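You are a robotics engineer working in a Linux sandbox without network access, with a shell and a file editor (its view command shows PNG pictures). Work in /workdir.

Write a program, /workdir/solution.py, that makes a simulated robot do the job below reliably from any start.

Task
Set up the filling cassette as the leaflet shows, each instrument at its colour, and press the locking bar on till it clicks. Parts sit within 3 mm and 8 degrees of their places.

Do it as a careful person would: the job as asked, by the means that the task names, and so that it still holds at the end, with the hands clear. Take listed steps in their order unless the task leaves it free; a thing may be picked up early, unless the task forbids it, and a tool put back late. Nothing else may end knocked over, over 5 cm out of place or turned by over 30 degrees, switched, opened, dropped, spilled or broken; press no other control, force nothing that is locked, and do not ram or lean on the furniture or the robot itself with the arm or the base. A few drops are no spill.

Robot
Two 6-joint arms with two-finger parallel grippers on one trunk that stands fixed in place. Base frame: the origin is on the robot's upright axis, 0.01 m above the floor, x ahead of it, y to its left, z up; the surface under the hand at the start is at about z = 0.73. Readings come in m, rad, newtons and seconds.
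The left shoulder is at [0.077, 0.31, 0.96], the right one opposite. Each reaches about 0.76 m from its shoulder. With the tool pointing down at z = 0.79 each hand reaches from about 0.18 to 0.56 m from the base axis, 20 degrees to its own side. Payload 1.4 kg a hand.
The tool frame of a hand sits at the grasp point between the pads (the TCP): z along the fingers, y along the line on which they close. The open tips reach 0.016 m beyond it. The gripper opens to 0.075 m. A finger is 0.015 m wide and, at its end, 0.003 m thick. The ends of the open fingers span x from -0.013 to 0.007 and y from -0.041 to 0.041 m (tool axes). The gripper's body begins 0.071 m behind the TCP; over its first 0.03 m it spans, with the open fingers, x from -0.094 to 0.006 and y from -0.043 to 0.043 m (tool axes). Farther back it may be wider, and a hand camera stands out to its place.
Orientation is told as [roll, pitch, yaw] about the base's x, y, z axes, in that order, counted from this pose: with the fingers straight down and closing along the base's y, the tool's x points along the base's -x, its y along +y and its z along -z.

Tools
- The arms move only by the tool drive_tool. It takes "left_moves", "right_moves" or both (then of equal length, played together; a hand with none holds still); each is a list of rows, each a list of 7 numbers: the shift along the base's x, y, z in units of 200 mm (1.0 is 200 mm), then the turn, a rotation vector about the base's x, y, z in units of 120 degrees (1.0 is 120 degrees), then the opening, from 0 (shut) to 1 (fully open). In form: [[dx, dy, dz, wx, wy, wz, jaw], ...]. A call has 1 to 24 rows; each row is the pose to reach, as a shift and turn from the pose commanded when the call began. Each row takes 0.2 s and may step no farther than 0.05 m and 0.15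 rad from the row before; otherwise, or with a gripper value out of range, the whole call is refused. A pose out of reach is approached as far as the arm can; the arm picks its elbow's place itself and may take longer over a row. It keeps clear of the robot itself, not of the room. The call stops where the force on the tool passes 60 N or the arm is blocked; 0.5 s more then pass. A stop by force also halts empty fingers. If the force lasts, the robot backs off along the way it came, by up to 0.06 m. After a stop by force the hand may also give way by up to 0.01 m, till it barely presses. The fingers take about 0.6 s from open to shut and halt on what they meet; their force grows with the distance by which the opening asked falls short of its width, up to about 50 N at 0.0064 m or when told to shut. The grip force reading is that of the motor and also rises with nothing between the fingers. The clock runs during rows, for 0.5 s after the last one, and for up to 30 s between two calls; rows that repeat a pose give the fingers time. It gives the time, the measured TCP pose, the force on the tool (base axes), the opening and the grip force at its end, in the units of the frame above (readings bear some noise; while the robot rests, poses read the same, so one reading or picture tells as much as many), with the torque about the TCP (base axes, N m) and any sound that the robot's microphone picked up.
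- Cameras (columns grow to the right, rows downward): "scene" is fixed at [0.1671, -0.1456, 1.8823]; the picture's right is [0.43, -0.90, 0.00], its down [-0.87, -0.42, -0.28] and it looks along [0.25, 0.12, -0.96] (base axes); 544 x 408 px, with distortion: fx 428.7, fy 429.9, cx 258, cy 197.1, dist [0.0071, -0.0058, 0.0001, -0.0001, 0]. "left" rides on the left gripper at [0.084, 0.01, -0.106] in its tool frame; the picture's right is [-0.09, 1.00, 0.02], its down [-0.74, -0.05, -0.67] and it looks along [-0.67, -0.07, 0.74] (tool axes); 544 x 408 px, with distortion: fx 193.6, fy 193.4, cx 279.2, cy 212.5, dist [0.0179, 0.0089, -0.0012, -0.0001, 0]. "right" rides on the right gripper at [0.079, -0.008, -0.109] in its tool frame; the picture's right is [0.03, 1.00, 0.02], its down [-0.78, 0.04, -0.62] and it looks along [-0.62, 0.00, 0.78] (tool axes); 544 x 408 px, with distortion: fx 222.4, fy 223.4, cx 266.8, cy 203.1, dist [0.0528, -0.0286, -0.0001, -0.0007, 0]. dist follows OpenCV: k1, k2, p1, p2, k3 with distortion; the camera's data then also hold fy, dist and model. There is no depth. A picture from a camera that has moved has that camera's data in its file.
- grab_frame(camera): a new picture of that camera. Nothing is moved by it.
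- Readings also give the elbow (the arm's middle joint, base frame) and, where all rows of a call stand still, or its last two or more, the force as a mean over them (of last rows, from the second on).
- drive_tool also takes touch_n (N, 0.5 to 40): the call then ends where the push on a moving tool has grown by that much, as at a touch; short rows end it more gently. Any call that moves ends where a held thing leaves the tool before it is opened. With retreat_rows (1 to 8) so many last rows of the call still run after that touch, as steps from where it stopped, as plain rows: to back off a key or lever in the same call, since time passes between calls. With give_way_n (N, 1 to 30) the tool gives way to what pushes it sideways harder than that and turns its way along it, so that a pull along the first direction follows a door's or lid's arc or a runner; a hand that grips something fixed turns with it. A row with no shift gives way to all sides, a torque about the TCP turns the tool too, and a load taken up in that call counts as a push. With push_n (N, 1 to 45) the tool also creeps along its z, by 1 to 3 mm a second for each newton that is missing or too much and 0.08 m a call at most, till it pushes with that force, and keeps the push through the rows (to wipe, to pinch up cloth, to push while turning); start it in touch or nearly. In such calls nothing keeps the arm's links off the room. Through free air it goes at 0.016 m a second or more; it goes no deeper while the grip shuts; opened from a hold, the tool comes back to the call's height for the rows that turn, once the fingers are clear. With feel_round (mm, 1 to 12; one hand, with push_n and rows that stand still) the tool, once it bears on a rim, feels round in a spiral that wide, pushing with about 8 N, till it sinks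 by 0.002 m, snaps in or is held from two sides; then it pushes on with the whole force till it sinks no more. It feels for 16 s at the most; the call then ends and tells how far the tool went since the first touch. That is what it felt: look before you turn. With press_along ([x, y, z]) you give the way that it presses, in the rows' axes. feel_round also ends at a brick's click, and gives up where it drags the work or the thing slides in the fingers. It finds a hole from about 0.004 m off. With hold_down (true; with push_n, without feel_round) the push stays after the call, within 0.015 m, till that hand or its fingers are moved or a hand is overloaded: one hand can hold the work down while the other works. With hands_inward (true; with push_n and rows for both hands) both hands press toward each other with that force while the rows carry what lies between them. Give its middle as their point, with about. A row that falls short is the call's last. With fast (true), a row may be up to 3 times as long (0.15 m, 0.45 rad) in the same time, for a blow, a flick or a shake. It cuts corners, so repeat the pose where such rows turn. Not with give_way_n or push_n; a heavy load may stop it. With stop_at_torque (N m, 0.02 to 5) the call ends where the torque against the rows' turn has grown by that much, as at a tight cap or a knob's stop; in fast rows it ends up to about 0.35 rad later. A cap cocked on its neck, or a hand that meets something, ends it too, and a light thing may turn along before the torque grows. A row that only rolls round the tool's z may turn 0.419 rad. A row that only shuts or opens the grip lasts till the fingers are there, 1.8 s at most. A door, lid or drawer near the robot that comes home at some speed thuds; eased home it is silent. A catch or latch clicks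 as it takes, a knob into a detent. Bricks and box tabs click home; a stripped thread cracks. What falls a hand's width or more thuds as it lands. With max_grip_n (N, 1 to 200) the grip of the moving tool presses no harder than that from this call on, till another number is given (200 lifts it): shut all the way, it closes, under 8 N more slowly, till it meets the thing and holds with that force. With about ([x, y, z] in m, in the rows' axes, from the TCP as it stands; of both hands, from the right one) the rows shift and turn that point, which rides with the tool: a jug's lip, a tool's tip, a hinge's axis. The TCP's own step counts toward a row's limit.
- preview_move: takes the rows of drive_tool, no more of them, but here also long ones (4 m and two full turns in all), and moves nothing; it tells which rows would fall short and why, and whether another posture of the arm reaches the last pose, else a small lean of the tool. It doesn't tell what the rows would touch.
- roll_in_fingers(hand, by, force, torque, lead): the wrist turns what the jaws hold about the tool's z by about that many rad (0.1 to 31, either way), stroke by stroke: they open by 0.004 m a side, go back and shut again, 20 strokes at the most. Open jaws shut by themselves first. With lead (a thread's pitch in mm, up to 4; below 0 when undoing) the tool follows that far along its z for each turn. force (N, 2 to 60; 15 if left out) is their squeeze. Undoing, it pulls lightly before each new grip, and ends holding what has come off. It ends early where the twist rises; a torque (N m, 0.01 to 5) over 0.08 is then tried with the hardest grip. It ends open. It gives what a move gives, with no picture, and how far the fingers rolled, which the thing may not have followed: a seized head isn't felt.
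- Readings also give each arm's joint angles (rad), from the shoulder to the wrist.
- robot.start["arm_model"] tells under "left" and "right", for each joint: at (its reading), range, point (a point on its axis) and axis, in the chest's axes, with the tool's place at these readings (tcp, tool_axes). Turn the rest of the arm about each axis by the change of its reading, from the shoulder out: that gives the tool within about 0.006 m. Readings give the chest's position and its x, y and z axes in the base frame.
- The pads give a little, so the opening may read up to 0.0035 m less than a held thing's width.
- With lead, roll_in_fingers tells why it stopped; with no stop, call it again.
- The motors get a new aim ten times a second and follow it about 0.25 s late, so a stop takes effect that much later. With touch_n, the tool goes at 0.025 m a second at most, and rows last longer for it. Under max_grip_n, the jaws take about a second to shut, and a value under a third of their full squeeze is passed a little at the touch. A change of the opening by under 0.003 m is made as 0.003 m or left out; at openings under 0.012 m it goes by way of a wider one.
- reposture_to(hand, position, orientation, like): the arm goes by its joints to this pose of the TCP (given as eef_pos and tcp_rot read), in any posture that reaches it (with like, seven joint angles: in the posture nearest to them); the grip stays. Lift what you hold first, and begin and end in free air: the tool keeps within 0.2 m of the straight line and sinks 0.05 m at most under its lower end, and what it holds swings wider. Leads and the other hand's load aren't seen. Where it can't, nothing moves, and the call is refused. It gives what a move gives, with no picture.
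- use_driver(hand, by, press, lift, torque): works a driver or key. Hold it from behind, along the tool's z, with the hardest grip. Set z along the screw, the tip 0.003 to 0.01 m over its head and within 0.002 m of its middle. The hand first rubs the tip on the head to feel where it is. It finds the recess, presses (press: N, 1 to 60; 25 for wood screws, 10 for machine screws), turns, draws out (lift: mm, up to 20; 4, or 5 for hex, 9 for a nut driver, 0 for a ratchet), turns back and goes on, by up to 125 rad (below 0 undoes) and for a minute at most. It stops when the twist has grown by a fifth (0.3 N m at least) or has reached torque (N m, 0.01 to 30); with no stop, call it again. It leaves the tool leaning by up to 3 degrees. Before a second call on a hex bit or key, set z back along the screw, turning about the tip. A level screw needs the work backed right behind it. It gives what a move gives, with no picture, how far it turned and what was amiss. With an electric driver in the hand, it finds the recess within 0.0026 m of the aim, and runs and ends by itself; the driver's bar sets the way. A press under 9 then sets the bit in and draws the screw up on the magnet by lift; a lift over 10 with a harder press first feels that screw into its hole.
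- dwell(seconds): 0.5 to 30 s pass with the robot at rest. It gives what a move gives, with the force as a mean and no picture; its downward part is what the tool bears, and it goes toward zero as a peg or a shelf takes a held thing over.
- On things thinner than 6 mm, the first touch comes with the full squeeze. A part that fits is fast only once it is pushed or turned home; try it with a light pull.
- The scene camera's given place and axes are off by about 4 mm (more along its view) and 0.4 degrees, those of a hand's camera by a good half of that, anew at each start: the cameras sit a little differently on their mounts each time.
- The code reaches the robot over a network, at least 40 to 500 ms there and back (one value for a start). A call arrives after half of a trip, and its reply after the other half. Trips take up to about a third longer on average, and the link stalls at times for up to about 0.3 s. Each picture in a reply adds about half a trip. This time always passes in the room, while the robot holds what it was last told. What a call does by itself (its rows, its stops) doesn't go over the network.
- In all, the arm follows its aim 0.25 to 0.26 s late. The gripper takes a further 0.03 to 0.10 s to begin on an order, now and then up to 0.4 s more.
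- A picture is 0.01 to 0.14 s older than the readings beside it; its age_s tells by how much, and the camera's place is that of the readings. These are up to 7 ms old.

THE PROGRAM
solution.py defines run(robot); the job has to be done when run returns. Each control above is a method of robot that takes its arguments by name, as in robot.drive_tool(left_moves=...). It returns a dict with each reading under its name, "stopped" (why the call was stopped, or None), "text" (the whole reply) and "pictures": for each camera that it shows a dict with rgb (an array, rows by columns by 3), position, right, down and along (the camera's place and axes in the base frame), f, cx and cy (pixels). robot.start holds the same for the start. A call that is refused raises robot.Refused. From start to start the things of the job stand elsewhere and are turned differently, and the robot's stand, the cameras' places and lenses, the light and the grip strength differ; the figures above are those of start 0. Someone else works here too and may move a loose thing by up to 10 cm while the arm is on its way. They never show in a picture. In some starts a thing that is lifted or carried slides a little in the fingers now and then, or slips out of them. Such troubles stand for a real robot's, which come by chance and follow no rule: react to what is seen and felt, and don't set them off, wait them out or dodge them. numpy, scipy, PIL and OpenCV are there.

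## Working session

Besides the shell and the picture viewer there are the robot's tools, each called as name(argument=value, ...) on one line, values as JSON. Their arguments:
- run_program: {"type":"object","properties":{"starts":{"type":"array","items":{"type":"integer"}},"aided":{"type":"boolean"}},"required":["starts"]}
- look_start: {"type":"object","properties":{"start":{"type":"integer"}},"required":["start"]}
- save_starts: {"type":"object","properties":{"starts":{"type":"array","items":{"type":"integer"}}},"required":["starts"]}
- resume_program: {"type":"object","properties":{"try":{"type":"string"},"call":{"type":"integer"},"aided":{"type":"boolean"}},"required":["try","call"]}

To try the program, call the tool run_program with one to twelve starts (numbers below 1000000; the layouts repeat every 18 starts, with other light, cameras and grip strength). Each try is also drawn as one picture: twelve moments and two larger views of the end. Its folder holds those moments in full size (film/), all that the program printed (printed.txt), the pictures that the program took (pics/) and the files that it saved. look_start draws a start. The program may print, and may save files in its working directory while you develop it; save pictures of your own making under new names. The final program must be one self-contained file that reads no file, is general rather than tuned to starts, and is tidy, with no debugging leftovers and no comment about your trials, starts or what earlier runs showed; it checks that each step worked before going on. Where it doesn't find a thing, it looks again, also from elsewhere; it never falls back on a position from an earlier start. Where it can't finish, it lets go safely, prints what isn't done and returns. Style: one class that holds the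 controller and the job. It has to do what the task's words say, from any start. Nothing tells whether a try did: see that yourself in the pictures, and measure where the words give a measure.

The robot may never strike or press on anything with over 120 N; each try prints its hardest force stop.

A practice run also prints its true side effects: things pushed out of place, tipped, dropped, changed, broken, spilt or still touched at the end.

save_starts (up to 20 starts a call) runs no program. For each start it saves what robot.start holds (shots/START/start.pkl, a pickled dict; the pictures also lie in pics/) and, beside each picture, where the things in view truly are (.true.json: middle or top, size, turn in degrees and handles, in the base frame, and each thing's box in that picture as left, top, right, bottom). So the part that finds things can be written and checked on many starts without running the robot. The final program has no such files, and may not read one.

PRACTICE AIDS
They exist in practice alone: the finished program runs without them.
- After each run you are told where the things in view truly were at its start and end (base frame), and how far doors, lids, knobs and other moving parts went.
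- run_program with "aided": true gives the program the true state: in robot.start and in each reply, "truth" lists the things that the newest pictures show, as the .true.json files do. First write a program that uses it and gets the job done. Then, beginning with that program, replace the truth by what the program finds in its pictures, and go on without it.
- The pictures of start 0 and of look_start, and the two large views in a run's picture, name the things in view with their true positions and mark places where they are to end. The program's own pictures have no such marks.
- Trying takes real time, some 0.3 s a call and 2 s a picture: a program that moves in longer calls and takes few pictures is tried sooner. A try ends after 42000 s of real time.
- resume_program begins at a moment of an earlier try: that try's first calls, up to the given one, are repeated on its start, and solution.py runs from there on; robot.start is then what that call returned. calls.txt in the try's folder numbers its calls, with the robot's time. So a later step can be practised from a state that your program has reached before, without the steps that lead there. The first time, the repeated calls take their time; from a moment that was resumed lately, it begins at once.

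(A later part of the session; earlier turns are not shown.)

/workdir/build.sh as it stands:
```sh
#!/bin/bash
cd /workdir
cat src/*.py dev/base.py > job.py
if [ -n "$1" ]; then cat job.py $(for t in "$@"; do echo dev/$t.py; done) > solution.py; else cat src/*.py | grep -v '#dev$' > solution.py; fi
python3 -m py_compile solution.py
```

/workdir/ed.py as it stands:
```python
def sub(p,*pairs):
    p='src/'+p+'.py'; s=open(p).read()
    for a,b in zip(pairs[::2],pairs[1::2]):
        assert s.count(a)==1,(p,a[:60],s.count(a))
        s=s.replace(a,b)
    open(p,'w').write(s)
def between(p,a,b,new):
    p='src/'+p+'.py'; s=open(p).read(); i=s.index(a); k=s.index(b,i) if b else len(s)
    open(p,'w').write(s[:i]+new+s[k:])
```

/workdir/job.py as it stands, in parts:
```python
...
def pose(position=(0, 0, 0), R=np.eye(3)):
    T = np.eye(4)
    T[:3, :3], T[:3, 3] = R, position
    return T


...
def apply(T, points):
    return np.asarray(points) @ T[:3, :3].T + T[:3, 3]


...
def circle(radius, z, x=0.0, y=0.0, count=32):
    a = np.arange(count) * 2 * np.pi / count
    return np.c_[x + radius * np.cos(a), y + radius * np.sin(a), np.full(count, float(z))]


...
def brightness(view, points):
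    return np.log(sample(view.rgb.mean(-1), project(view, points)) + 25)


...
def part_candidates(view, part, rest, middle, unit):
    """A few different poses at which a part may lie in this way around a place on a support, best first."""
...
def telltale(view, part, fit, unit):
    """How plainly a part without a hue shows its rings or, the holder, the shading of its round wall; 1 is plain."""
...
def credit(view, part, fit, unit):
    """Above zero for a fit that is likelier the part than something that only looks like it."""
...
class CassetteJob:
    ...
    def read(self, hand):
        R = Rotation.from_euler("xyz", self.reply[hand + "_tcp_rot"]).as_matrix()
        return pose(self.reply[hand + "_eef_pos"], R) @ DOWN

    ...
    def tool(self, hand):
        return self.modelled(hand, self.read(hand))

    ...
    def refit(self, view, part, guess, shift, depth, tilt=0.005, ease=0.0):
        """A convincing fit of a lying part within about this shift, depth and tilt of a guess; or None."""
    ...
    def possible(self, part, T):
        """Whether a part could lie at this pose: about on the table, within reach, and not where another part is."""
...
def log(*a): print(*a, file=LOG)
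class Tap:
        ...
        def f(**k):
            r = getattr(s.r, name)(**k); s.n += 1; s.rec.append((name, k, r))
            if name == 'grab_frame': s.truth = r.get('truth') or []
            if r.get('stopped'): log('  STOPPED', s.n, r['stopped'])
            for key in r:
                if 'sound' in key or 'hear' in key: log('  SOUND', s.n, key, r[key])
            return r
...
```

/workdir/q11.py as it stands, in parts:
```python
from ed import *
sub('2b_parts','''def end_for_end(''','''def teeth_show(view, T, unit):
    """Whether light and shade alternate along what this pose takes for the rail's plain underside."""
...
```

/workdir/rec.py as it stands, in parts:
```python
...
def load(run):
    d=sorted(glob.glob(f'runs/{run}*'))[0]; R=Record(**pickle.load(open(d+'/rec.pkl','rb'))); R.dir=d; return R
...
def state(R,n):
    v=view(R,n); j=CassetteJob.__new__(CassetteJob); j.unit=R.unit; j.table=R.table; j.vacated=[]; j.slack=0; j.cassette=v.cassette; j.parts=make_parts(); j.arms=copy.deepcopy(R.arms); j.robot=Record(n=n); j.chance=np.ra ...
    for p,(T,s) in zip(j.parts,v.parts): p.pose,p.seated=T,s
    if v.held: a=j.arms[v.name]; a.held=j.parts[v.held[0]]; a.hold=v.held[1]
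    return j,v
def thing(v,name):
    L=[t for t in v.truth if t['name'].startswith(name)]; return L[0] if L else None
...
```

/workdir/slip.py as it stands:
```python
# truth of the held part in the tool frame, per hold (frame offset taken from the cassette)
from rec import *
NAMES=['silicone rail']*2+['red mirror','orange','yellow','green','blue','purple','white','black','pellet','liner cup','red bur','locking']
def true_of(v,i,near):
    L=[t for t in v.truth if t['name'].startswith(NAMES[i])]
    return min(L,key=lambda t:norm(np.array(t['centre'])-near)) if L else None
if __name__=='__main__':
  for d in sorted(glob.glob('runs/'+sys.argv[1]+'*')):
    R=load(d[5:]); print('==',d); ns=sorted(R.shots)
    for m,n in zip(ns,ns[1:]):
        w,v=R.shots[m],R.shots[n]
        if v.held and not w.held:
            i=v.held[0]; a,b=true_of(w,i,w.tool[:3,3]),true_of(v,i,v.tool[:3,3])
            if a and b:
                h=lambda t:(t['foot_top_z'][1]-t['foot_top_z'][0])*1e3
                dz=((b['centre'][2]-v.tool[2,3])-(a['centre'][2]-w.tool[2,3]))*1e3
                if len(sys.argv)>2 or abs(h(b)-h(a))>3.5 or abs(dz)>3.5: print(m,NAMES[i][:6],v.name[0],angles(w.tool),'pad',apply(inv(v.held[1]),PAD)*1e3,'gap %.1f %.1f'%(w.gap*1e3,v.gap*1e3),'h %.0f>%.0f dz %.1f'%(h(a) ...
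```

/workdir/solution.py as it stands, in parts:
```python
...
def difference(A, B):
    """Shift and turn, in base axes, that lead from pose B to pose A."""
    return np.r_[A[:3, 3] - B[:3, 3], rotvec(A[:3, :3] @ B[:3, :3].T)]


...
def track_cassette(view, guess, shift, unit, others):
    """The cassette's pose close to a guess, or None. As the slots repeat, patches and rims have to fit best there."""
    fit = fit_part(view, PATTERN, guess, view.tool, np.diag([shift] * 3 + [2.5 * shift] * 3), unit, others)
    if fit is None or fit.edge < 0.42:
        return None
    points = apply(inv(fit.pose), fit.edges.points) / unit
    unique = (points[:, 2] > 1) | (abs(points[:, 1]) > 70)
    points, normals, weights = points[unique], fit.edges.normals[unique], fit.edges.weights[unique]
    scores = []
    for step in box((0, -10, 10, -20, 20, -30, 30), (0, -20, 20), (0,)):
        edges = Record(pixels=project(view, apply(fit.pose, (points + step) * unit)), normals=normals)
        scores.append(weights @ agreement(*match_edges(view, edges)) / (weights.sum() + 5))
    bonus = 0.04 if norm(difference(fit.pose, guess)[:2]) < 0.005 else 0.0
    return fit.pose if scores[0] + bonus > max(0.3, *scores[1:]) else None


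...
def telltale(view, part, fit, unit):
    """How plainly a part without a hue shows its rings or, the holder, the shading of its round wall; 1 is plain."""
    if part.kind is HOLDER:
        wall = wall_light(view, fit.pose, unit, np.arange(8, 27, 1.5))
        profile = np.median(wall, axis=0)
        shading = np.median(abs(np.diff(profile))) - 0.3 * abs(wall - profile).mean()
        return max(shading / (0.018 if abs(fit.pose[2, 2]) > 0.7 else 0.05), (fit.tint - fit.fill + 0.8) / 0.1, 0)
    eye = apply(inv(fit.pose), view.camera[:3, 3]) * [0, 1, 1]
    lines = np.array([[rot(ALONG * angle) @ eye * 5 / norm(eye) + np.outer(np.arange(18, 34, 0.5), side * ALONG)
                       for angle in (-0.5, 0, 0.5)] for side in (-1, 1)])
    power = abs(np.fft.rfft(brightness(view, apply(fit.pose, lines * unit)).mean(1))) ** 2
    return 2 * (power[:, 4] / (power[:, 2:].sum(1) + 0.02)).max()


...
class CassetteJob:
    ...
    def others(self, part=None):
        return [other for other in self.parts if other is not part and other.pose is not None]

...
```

View /workdir/v/a.png

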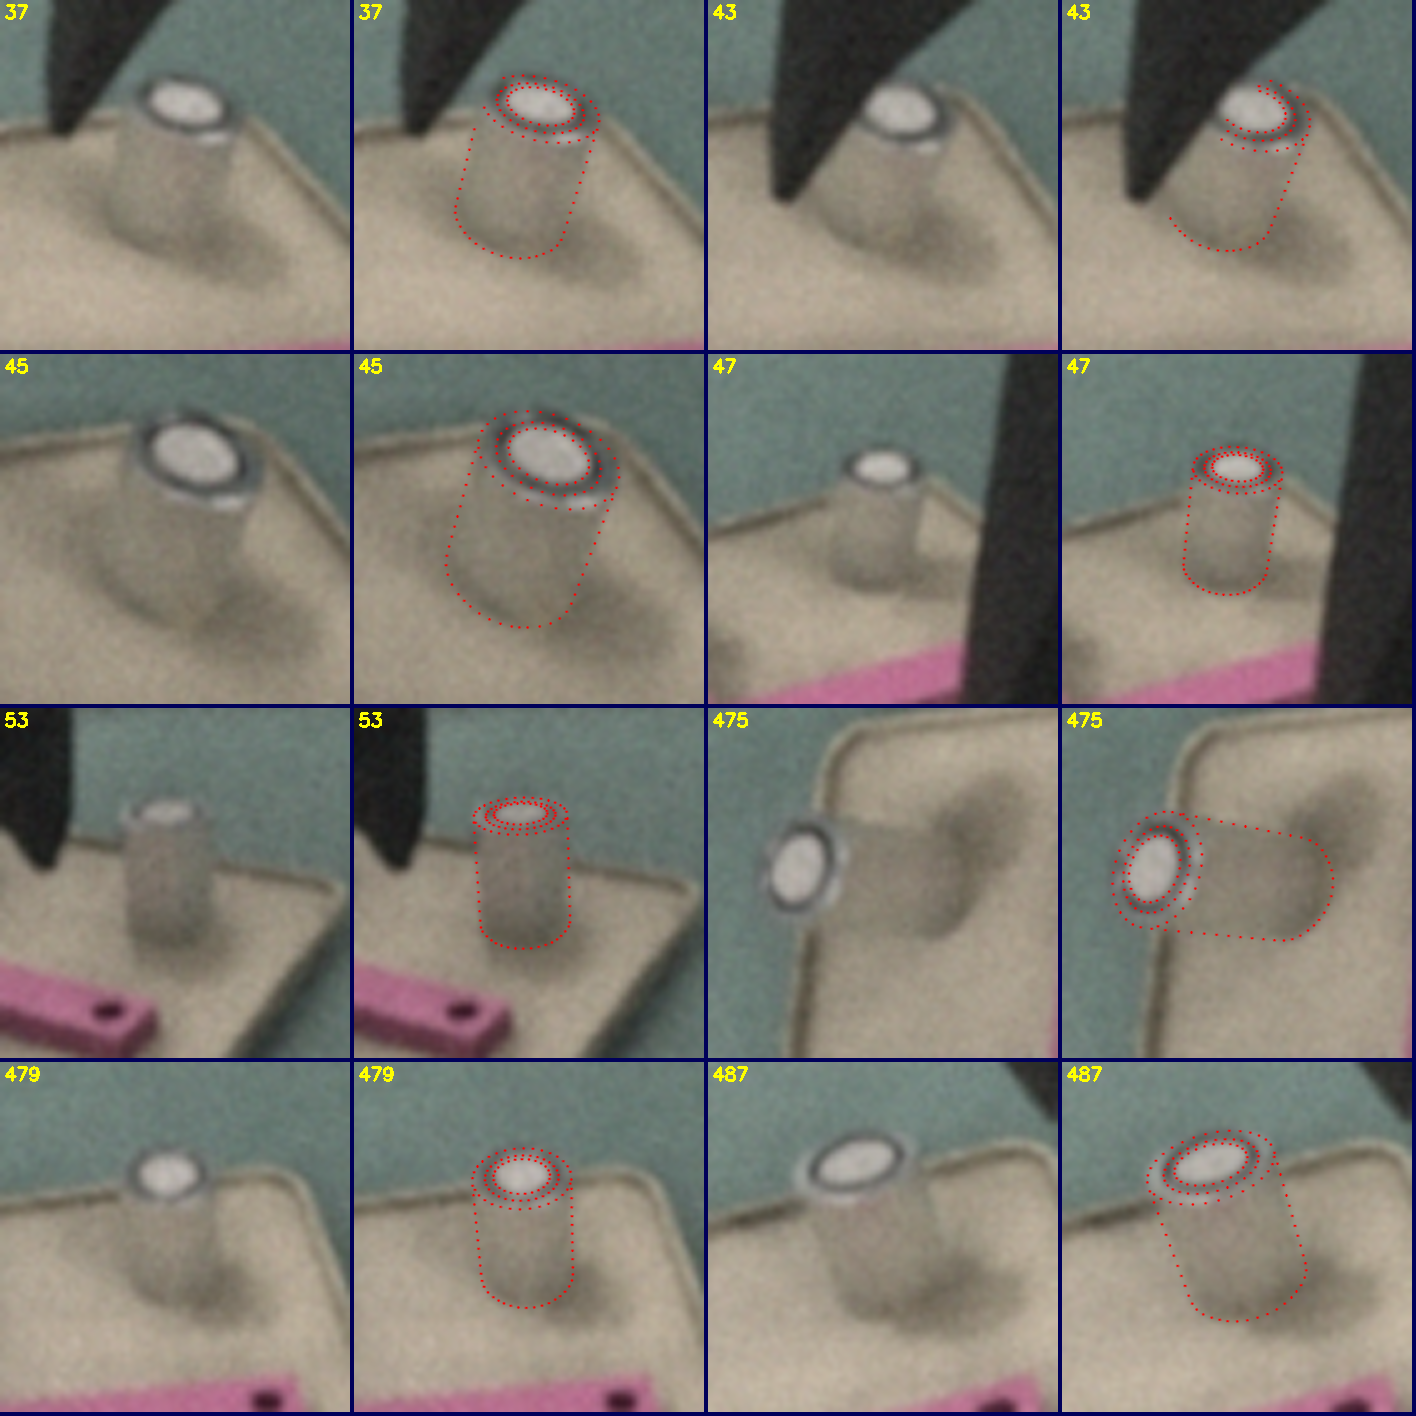

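```bash
cd /workdir && cat > q23.py <<'E'
from slip import *
import io,contextlib,re
from multiprocessing import Pool
def disc(view,T,unit):
    inner,outer=brightness(view,apply(T,np.array([circle(r,34.2) for r in (3,8.3)])*unit))
    return np.percentile(inner-outer,25),np.median(inner-outer)
def one(d):
    out=[]
    try: R=load(d)
    except Exception: return out
    txt=open('runs/%s/log.txt'%d).read()
    ns=sorted({int(m) for m in re.findall(r'search .*\n\s*(?:fit|found) (\d+)',txt)})
    ns=[n for n in ns if n in R.shots and R.shots[n].name=='right']; ns=ns[:2]+ns[2::max(1,len(ns)//3)]
    for n in ns:
        with contextlib.redirect_stdout(io.StringIO()):
            j,v=state(R,n); p=j.parts[10]; p.pose=None
            t,c=(thing(v,'pellet'),thing(v,'liner cup') or thing(v,'filling')) if getattr(v,'truth',None) else (None,None)
            if not getattr(v,'truth',None): continue
            cam=v.camera; ax=v.tool[:3,:3]@[-.33,0,.94]; mid=cam[:3,3]+ax*(j.table+.005-cam[2,3])/ax[2]
            for T in part_candidates(v,p,np.eye(4),mid,j.unit):
                fit=j.refit(v,p,T,.0055,.004)
                if fit and fit.share>.5 and j.possible(p,fit.pose):
                    real=bool(t and norm(np.array(t['centre'][:2])-fit.pose[:2,3])<.03 and t['foot_top_z'][1]-t['foot_top_z'][0]>.03)
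                    out.append((d,n,real,credit(v,p,fit,j.unit),telltale(v,p,fit,j.unit),*disc(v,fit.pose,j.unit),fit.share))
    return out
ds=[f.split('/')[1] for f in sorted(glob.glob('runs/*/rec.pkl')) if int(f[5:8])>=18]
print(len(ds))
with Pool(2) as P: A=sum(P.map(one,ds,1),[])
pickle.dump(A,open('q23.pkl','wb'))
for real in (True,False):
    B=[a for a in A if a[2]==real]; print(real,len(B))
    for a in sorted(B,key=lambda a:a[3] if real else -a[5])[:22]: print('  %s %d cr %.2f tell %.2f disc %.2f %.2f sh %.2f'%(a[0],a[1],*a[3:]))
print(np.percentile([a[5] for a in A if a[2]],[5,10,25,50,75])*100)
E
OMP_NUM_THREADS=1 timeout 570 python3 q23.py
```

```text
88
True 187
  028_start40 43 cr -0.27 tell 0.20 disc 0.31 0.36 sh 1.00
  041_start78 43 cr -0.21 tell 0.37 disc 0.40 0.50 sh 0.62
  028_start40 37 cr -0.19 tell 0.33 disc 0.32 0.41 sh 1.00
  030_start48 713 cr -0.15 tell 0.39 disc 0.35 0.42 sh 0.88
  041_start78 37 cr -0.14 tell 0.51 disc 0.39 0.44 sh 0.94
  041_start77 42 cr -0.10 tell 0.67 disc 0.40 0.50 sh 1.00
  028_start40 45 cr -0.07 tell 0.53 disc 0.33 0.47 sh 1.00
  041_start78 45 cr -0.02 tell 0.59 disc 0.44 0.49 sh 1.00
  019_start58 37 cr -0.01 tell 0.56 disc 0.38 0.47 sh 1.00
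  021_start22 37 cr -0.01 tell 0.52 disc 0.46 0.55 sh 1.00
  032_start38 110 cr -0.00 tell 0.40 disc 0.35 0.49 sh 1.00
  028_start47 39 cr 0.01 tell 0.65 disc 0.42 0.54 sh 1.00
  033_start53 43 cr 0.02 tell 0.66 disc 0.38 0.47 sh 0.73
  019_start58 43 cr 0.04 tell 0.61 disc 0.36 0.47 sh 1.00
  018_start22 37 cr 0.05 tell 0.58 disc 0.45 0.52 sh 1.00
  028_start47 37 cr 0.06 tell 0.69 disc 0.48 0.61 sh 1.00
  030_start48 36 cr 0.06 tell 0.60 disc 0.43 0.54 sh 1.00
  032_start38 199 cr 0.07 tell 0.55 disc 0.41 0.58 sh 1.00
  028_start43 36 cr 0.08 tell 0.65 disc 0.49 0.64 sh 0.61
  021_start22 43 cr 0.08 tell 0.70 disc 0.39 0.48 sh 1.00
  034_start53 43 cr 0.08 tell 0.76 disc 0.31 0.44 sh 0.78
  026_start34 36 cr 0.10 tell 0.68 disc -0.06 0.16 sh 0.58
False 73
  020_start38 44 cr 0.37 tell 1.10 disc 0.57 0.64 sh 1.00
  022_start35 46 cr 0.29 tell 0.99 disc 0.55 0.65 sh 1.00
  031_start38 44 cr 0.37 tell 1.12 disc 0.55 0.64 sh 1.00
  018_start38 42 cr 0.13 tell 0.64 disc 0.54 0.63 sh 0.57
  018_start38 44 cr 0.35 tell 1.03 disc 0.51 0.63 sh 1.00
  018_start20 42 cr -0.02 tell 0.58 disc 0.46 0.51 sh 0.64
  020_start38 36 cr 0.15 tell 0.69 disc 0.45 0.55 sh 0.54
  031_start38 36 cr 0.11 tell 0.64 disc 0.45 0.48 sh 0.59
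  018_start38 36 cr 0.08 tell 0.58 disc 0.44 0.54 sh 0.58
  030_start38 36 cr 0.18 tell 0.82 disc 0.41 0.49 sh 0.53
  032_start38 36 cr 0.02 tell 0.45 disc 0.41 0.51 sh 0.59
  018_start20 44 cr 0.04 tell 0.66 disc 0.40 0.48 sh 1.00
  022_start35 36 cr 0.08 tell 0.60 disc 0.38 0.53 sh 0.55
  021_start20 44 cr 0.07 tell 0.71 disc 0.38 0.50 sh 1.00
  018_start38 44 cr -0.12 tell 0.47 disc 0.17 0.37 sh 1.00
  034_start55 56 cr -0.36 tell 0.03 disc 0.10 0.41 sh 0.52
  022_start32 502 cr -0.26 tell 0.30 disc 0.10 0.20 sh 1.00
  026_start27 45 cr -0.14 tell 0.50 disc 0.09 0.25 sh 0.57
  020_start38 44 cr -0.17 tell 0.30 disc 0.09 0.32 sh 1.00
  018_start24 827 cr -0.16 tell 0.42 disc 0.08 0.32 sh 0.67
  028_start37 508 cr -0.20 tell 0.34 disc 0.06 0.23 sh 0.97
  028_start39 73 cr -0.20 tell 0.34 disc 0.06 0.22 sh 0.81
[34.1 40.3 46.3 54.3 62. ]
```

```bash
cd /workdir && python3 - <<'E'
from ed import *
sub('2b_parts','''shows its rings or, the holder, the shading of its round wall; 1 is plain."""''','''shows its rings or, the holder, its round wall or white top; 1 is plain."""''',
'''        return max(shading / (0.018 if abs(fit.pose[2, 2]) > 0.7 else 0.05), (fit.tint - fit.fill + 0.8) / 0.1, 0)
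''','''        shading /= 0.018 if abs(fit.pose[2, 2]) > 0.7 else 0.05
        middle, ring = brightness(view, apply(fit.pose, np.array([circle(3, 34.2), circle(8.3, 34.2)]) * unit))
        top = (fit.pose[2, 2] > 0.7) * (np.percentile(middle - ring, 25) - 0.1) / 0.2
        return max(shading, top, (fit.tint - fit.fill + 0.8) / 0.1, 0)
''',
'''    bonus = 0.04 if norm(difference(fit.pose, guess)[:2]) < 0.005 else 0.0
    return fit.pose if scores[0] + bonus > max(0.3, *scores[1:]) else None
''','''    as_expected = norm(difference(fit.pose, guess)[:2]) < 0.005
    least = min(0.18 + weights.sum() / 1500, 0.3) if as_expected else 0.3
    return fit.pose if scores[0] + 0.04 * as_expected > max(least, *scores[1:]) else None
''')
E
./build.sh && awk 'length>120{print FNR": "length}' solution.py; cat > q24.py <<'E'
from slip import *
import io,contextlib
def quiet(f,*a):
    with contextlib.redirect_stdout(io.StringIO()): return f(*a)
R=load('041_start78')
for n in (84,113):
    j,v=state(R,n); print(n,track_cassette(v,j.cassette,.0025,j.unit,j.others()) is not None)
# a cassette that has been moved must still be noticed
rng=np.random.default_rng(1); wrong=tot=0
for n in (78,80,84,113,150,163,171,452):
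    j,v=state(R,n); true=track_cassette(v,j.cassette,.0025,j.unit,j.others()); k=0
    for _ in range(25):
        g=pose(np.r_[rng.uniform(-.07,.07,2),0])@j.cassette
        T=track_cassette(v,g,.0025,j.unit,j.others()); k+=T is not None and norm((T-true)[:3,3])>.003
    print(n,'fooled',k,'of 25')
for d,ns in (('041_start78',(37,43,45,47,475)),('028_start40',(37,43,45)),('020_start38',(36,44)),('018_start38',(44,)),('022_start35',(46,))):
    R=load(d)
    for n in ns:
        j,v=state(R,n); p=j.parts[10]; p.pose=None
        f=quiet(j.detect,v,p,j.cassette[:2,3]+[.02,-.32],False); t=thing(v,'pellet')
        print(d,n,f and f.pose[:3,3]*1e3,t and t['centre'])
E
OMP_NUM_THREADS=1 timeout 570 python3 q24.py
```

```text
84 True
113 True
78 fooled 1 of 25
80 fooled 0 of 25
84 fooled 1 of 25
113 fooled 1 of 25
150 fooled 0 of 25
163 fooled 1 of 25
171 fooled 0 of 25
452 fooled 0 of 25
041_start78 37 [ 601.1 -437.7  746.6] [0.616, -0.434, 0.767]
041_start78 43 None [0.616, -0.434, 0.767]
041_start78 45 [ 600.7 -438.3  747.1] [0.616, -0.434, 0.767]
041_start78 47 None [0.616, -0.434, 0.767]
041_start78 475 [ 598.6 -438.3  745.9] [0.616, -0.434, 0.767]
028_start40 37 [ 659.  -398.4  746.1] [0.661, -0.398, 0.766]
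028_start40 43 [ 658.9 -398.5  746.2] [0.661, -0.398, 0.766]
028_start40 45 [ 660.  -397.7  744.9] [0.661, -0.398, 0.766]
020_start38 36 None [0.605, -0.368, 0.759]
020_start38 44 [ 591.1 -394.6  742.4] [0.605, -0.368, 0.759]
018_start38 44 [ 590.7 -396.2  742.8] [0.605, -0.368, 0.759]
022_start35 46 [ 582.6 -476.2  755.9] [0.56, -0.497, 0.774]
```

```bash
cd /workdir && ./build.sh && cp solution.py solution_v9.py && rm -rf src_v9 && cp -r src src_v9 && md5sum solution.py && grep -nE "(^|[^.])log(_fit)?\(|#dev|truth|pickle|open\(" solution.py; echo ok
```

```text
2255f7a17cbf65f24f0d8a7dba48177a  solution.py
ok
```

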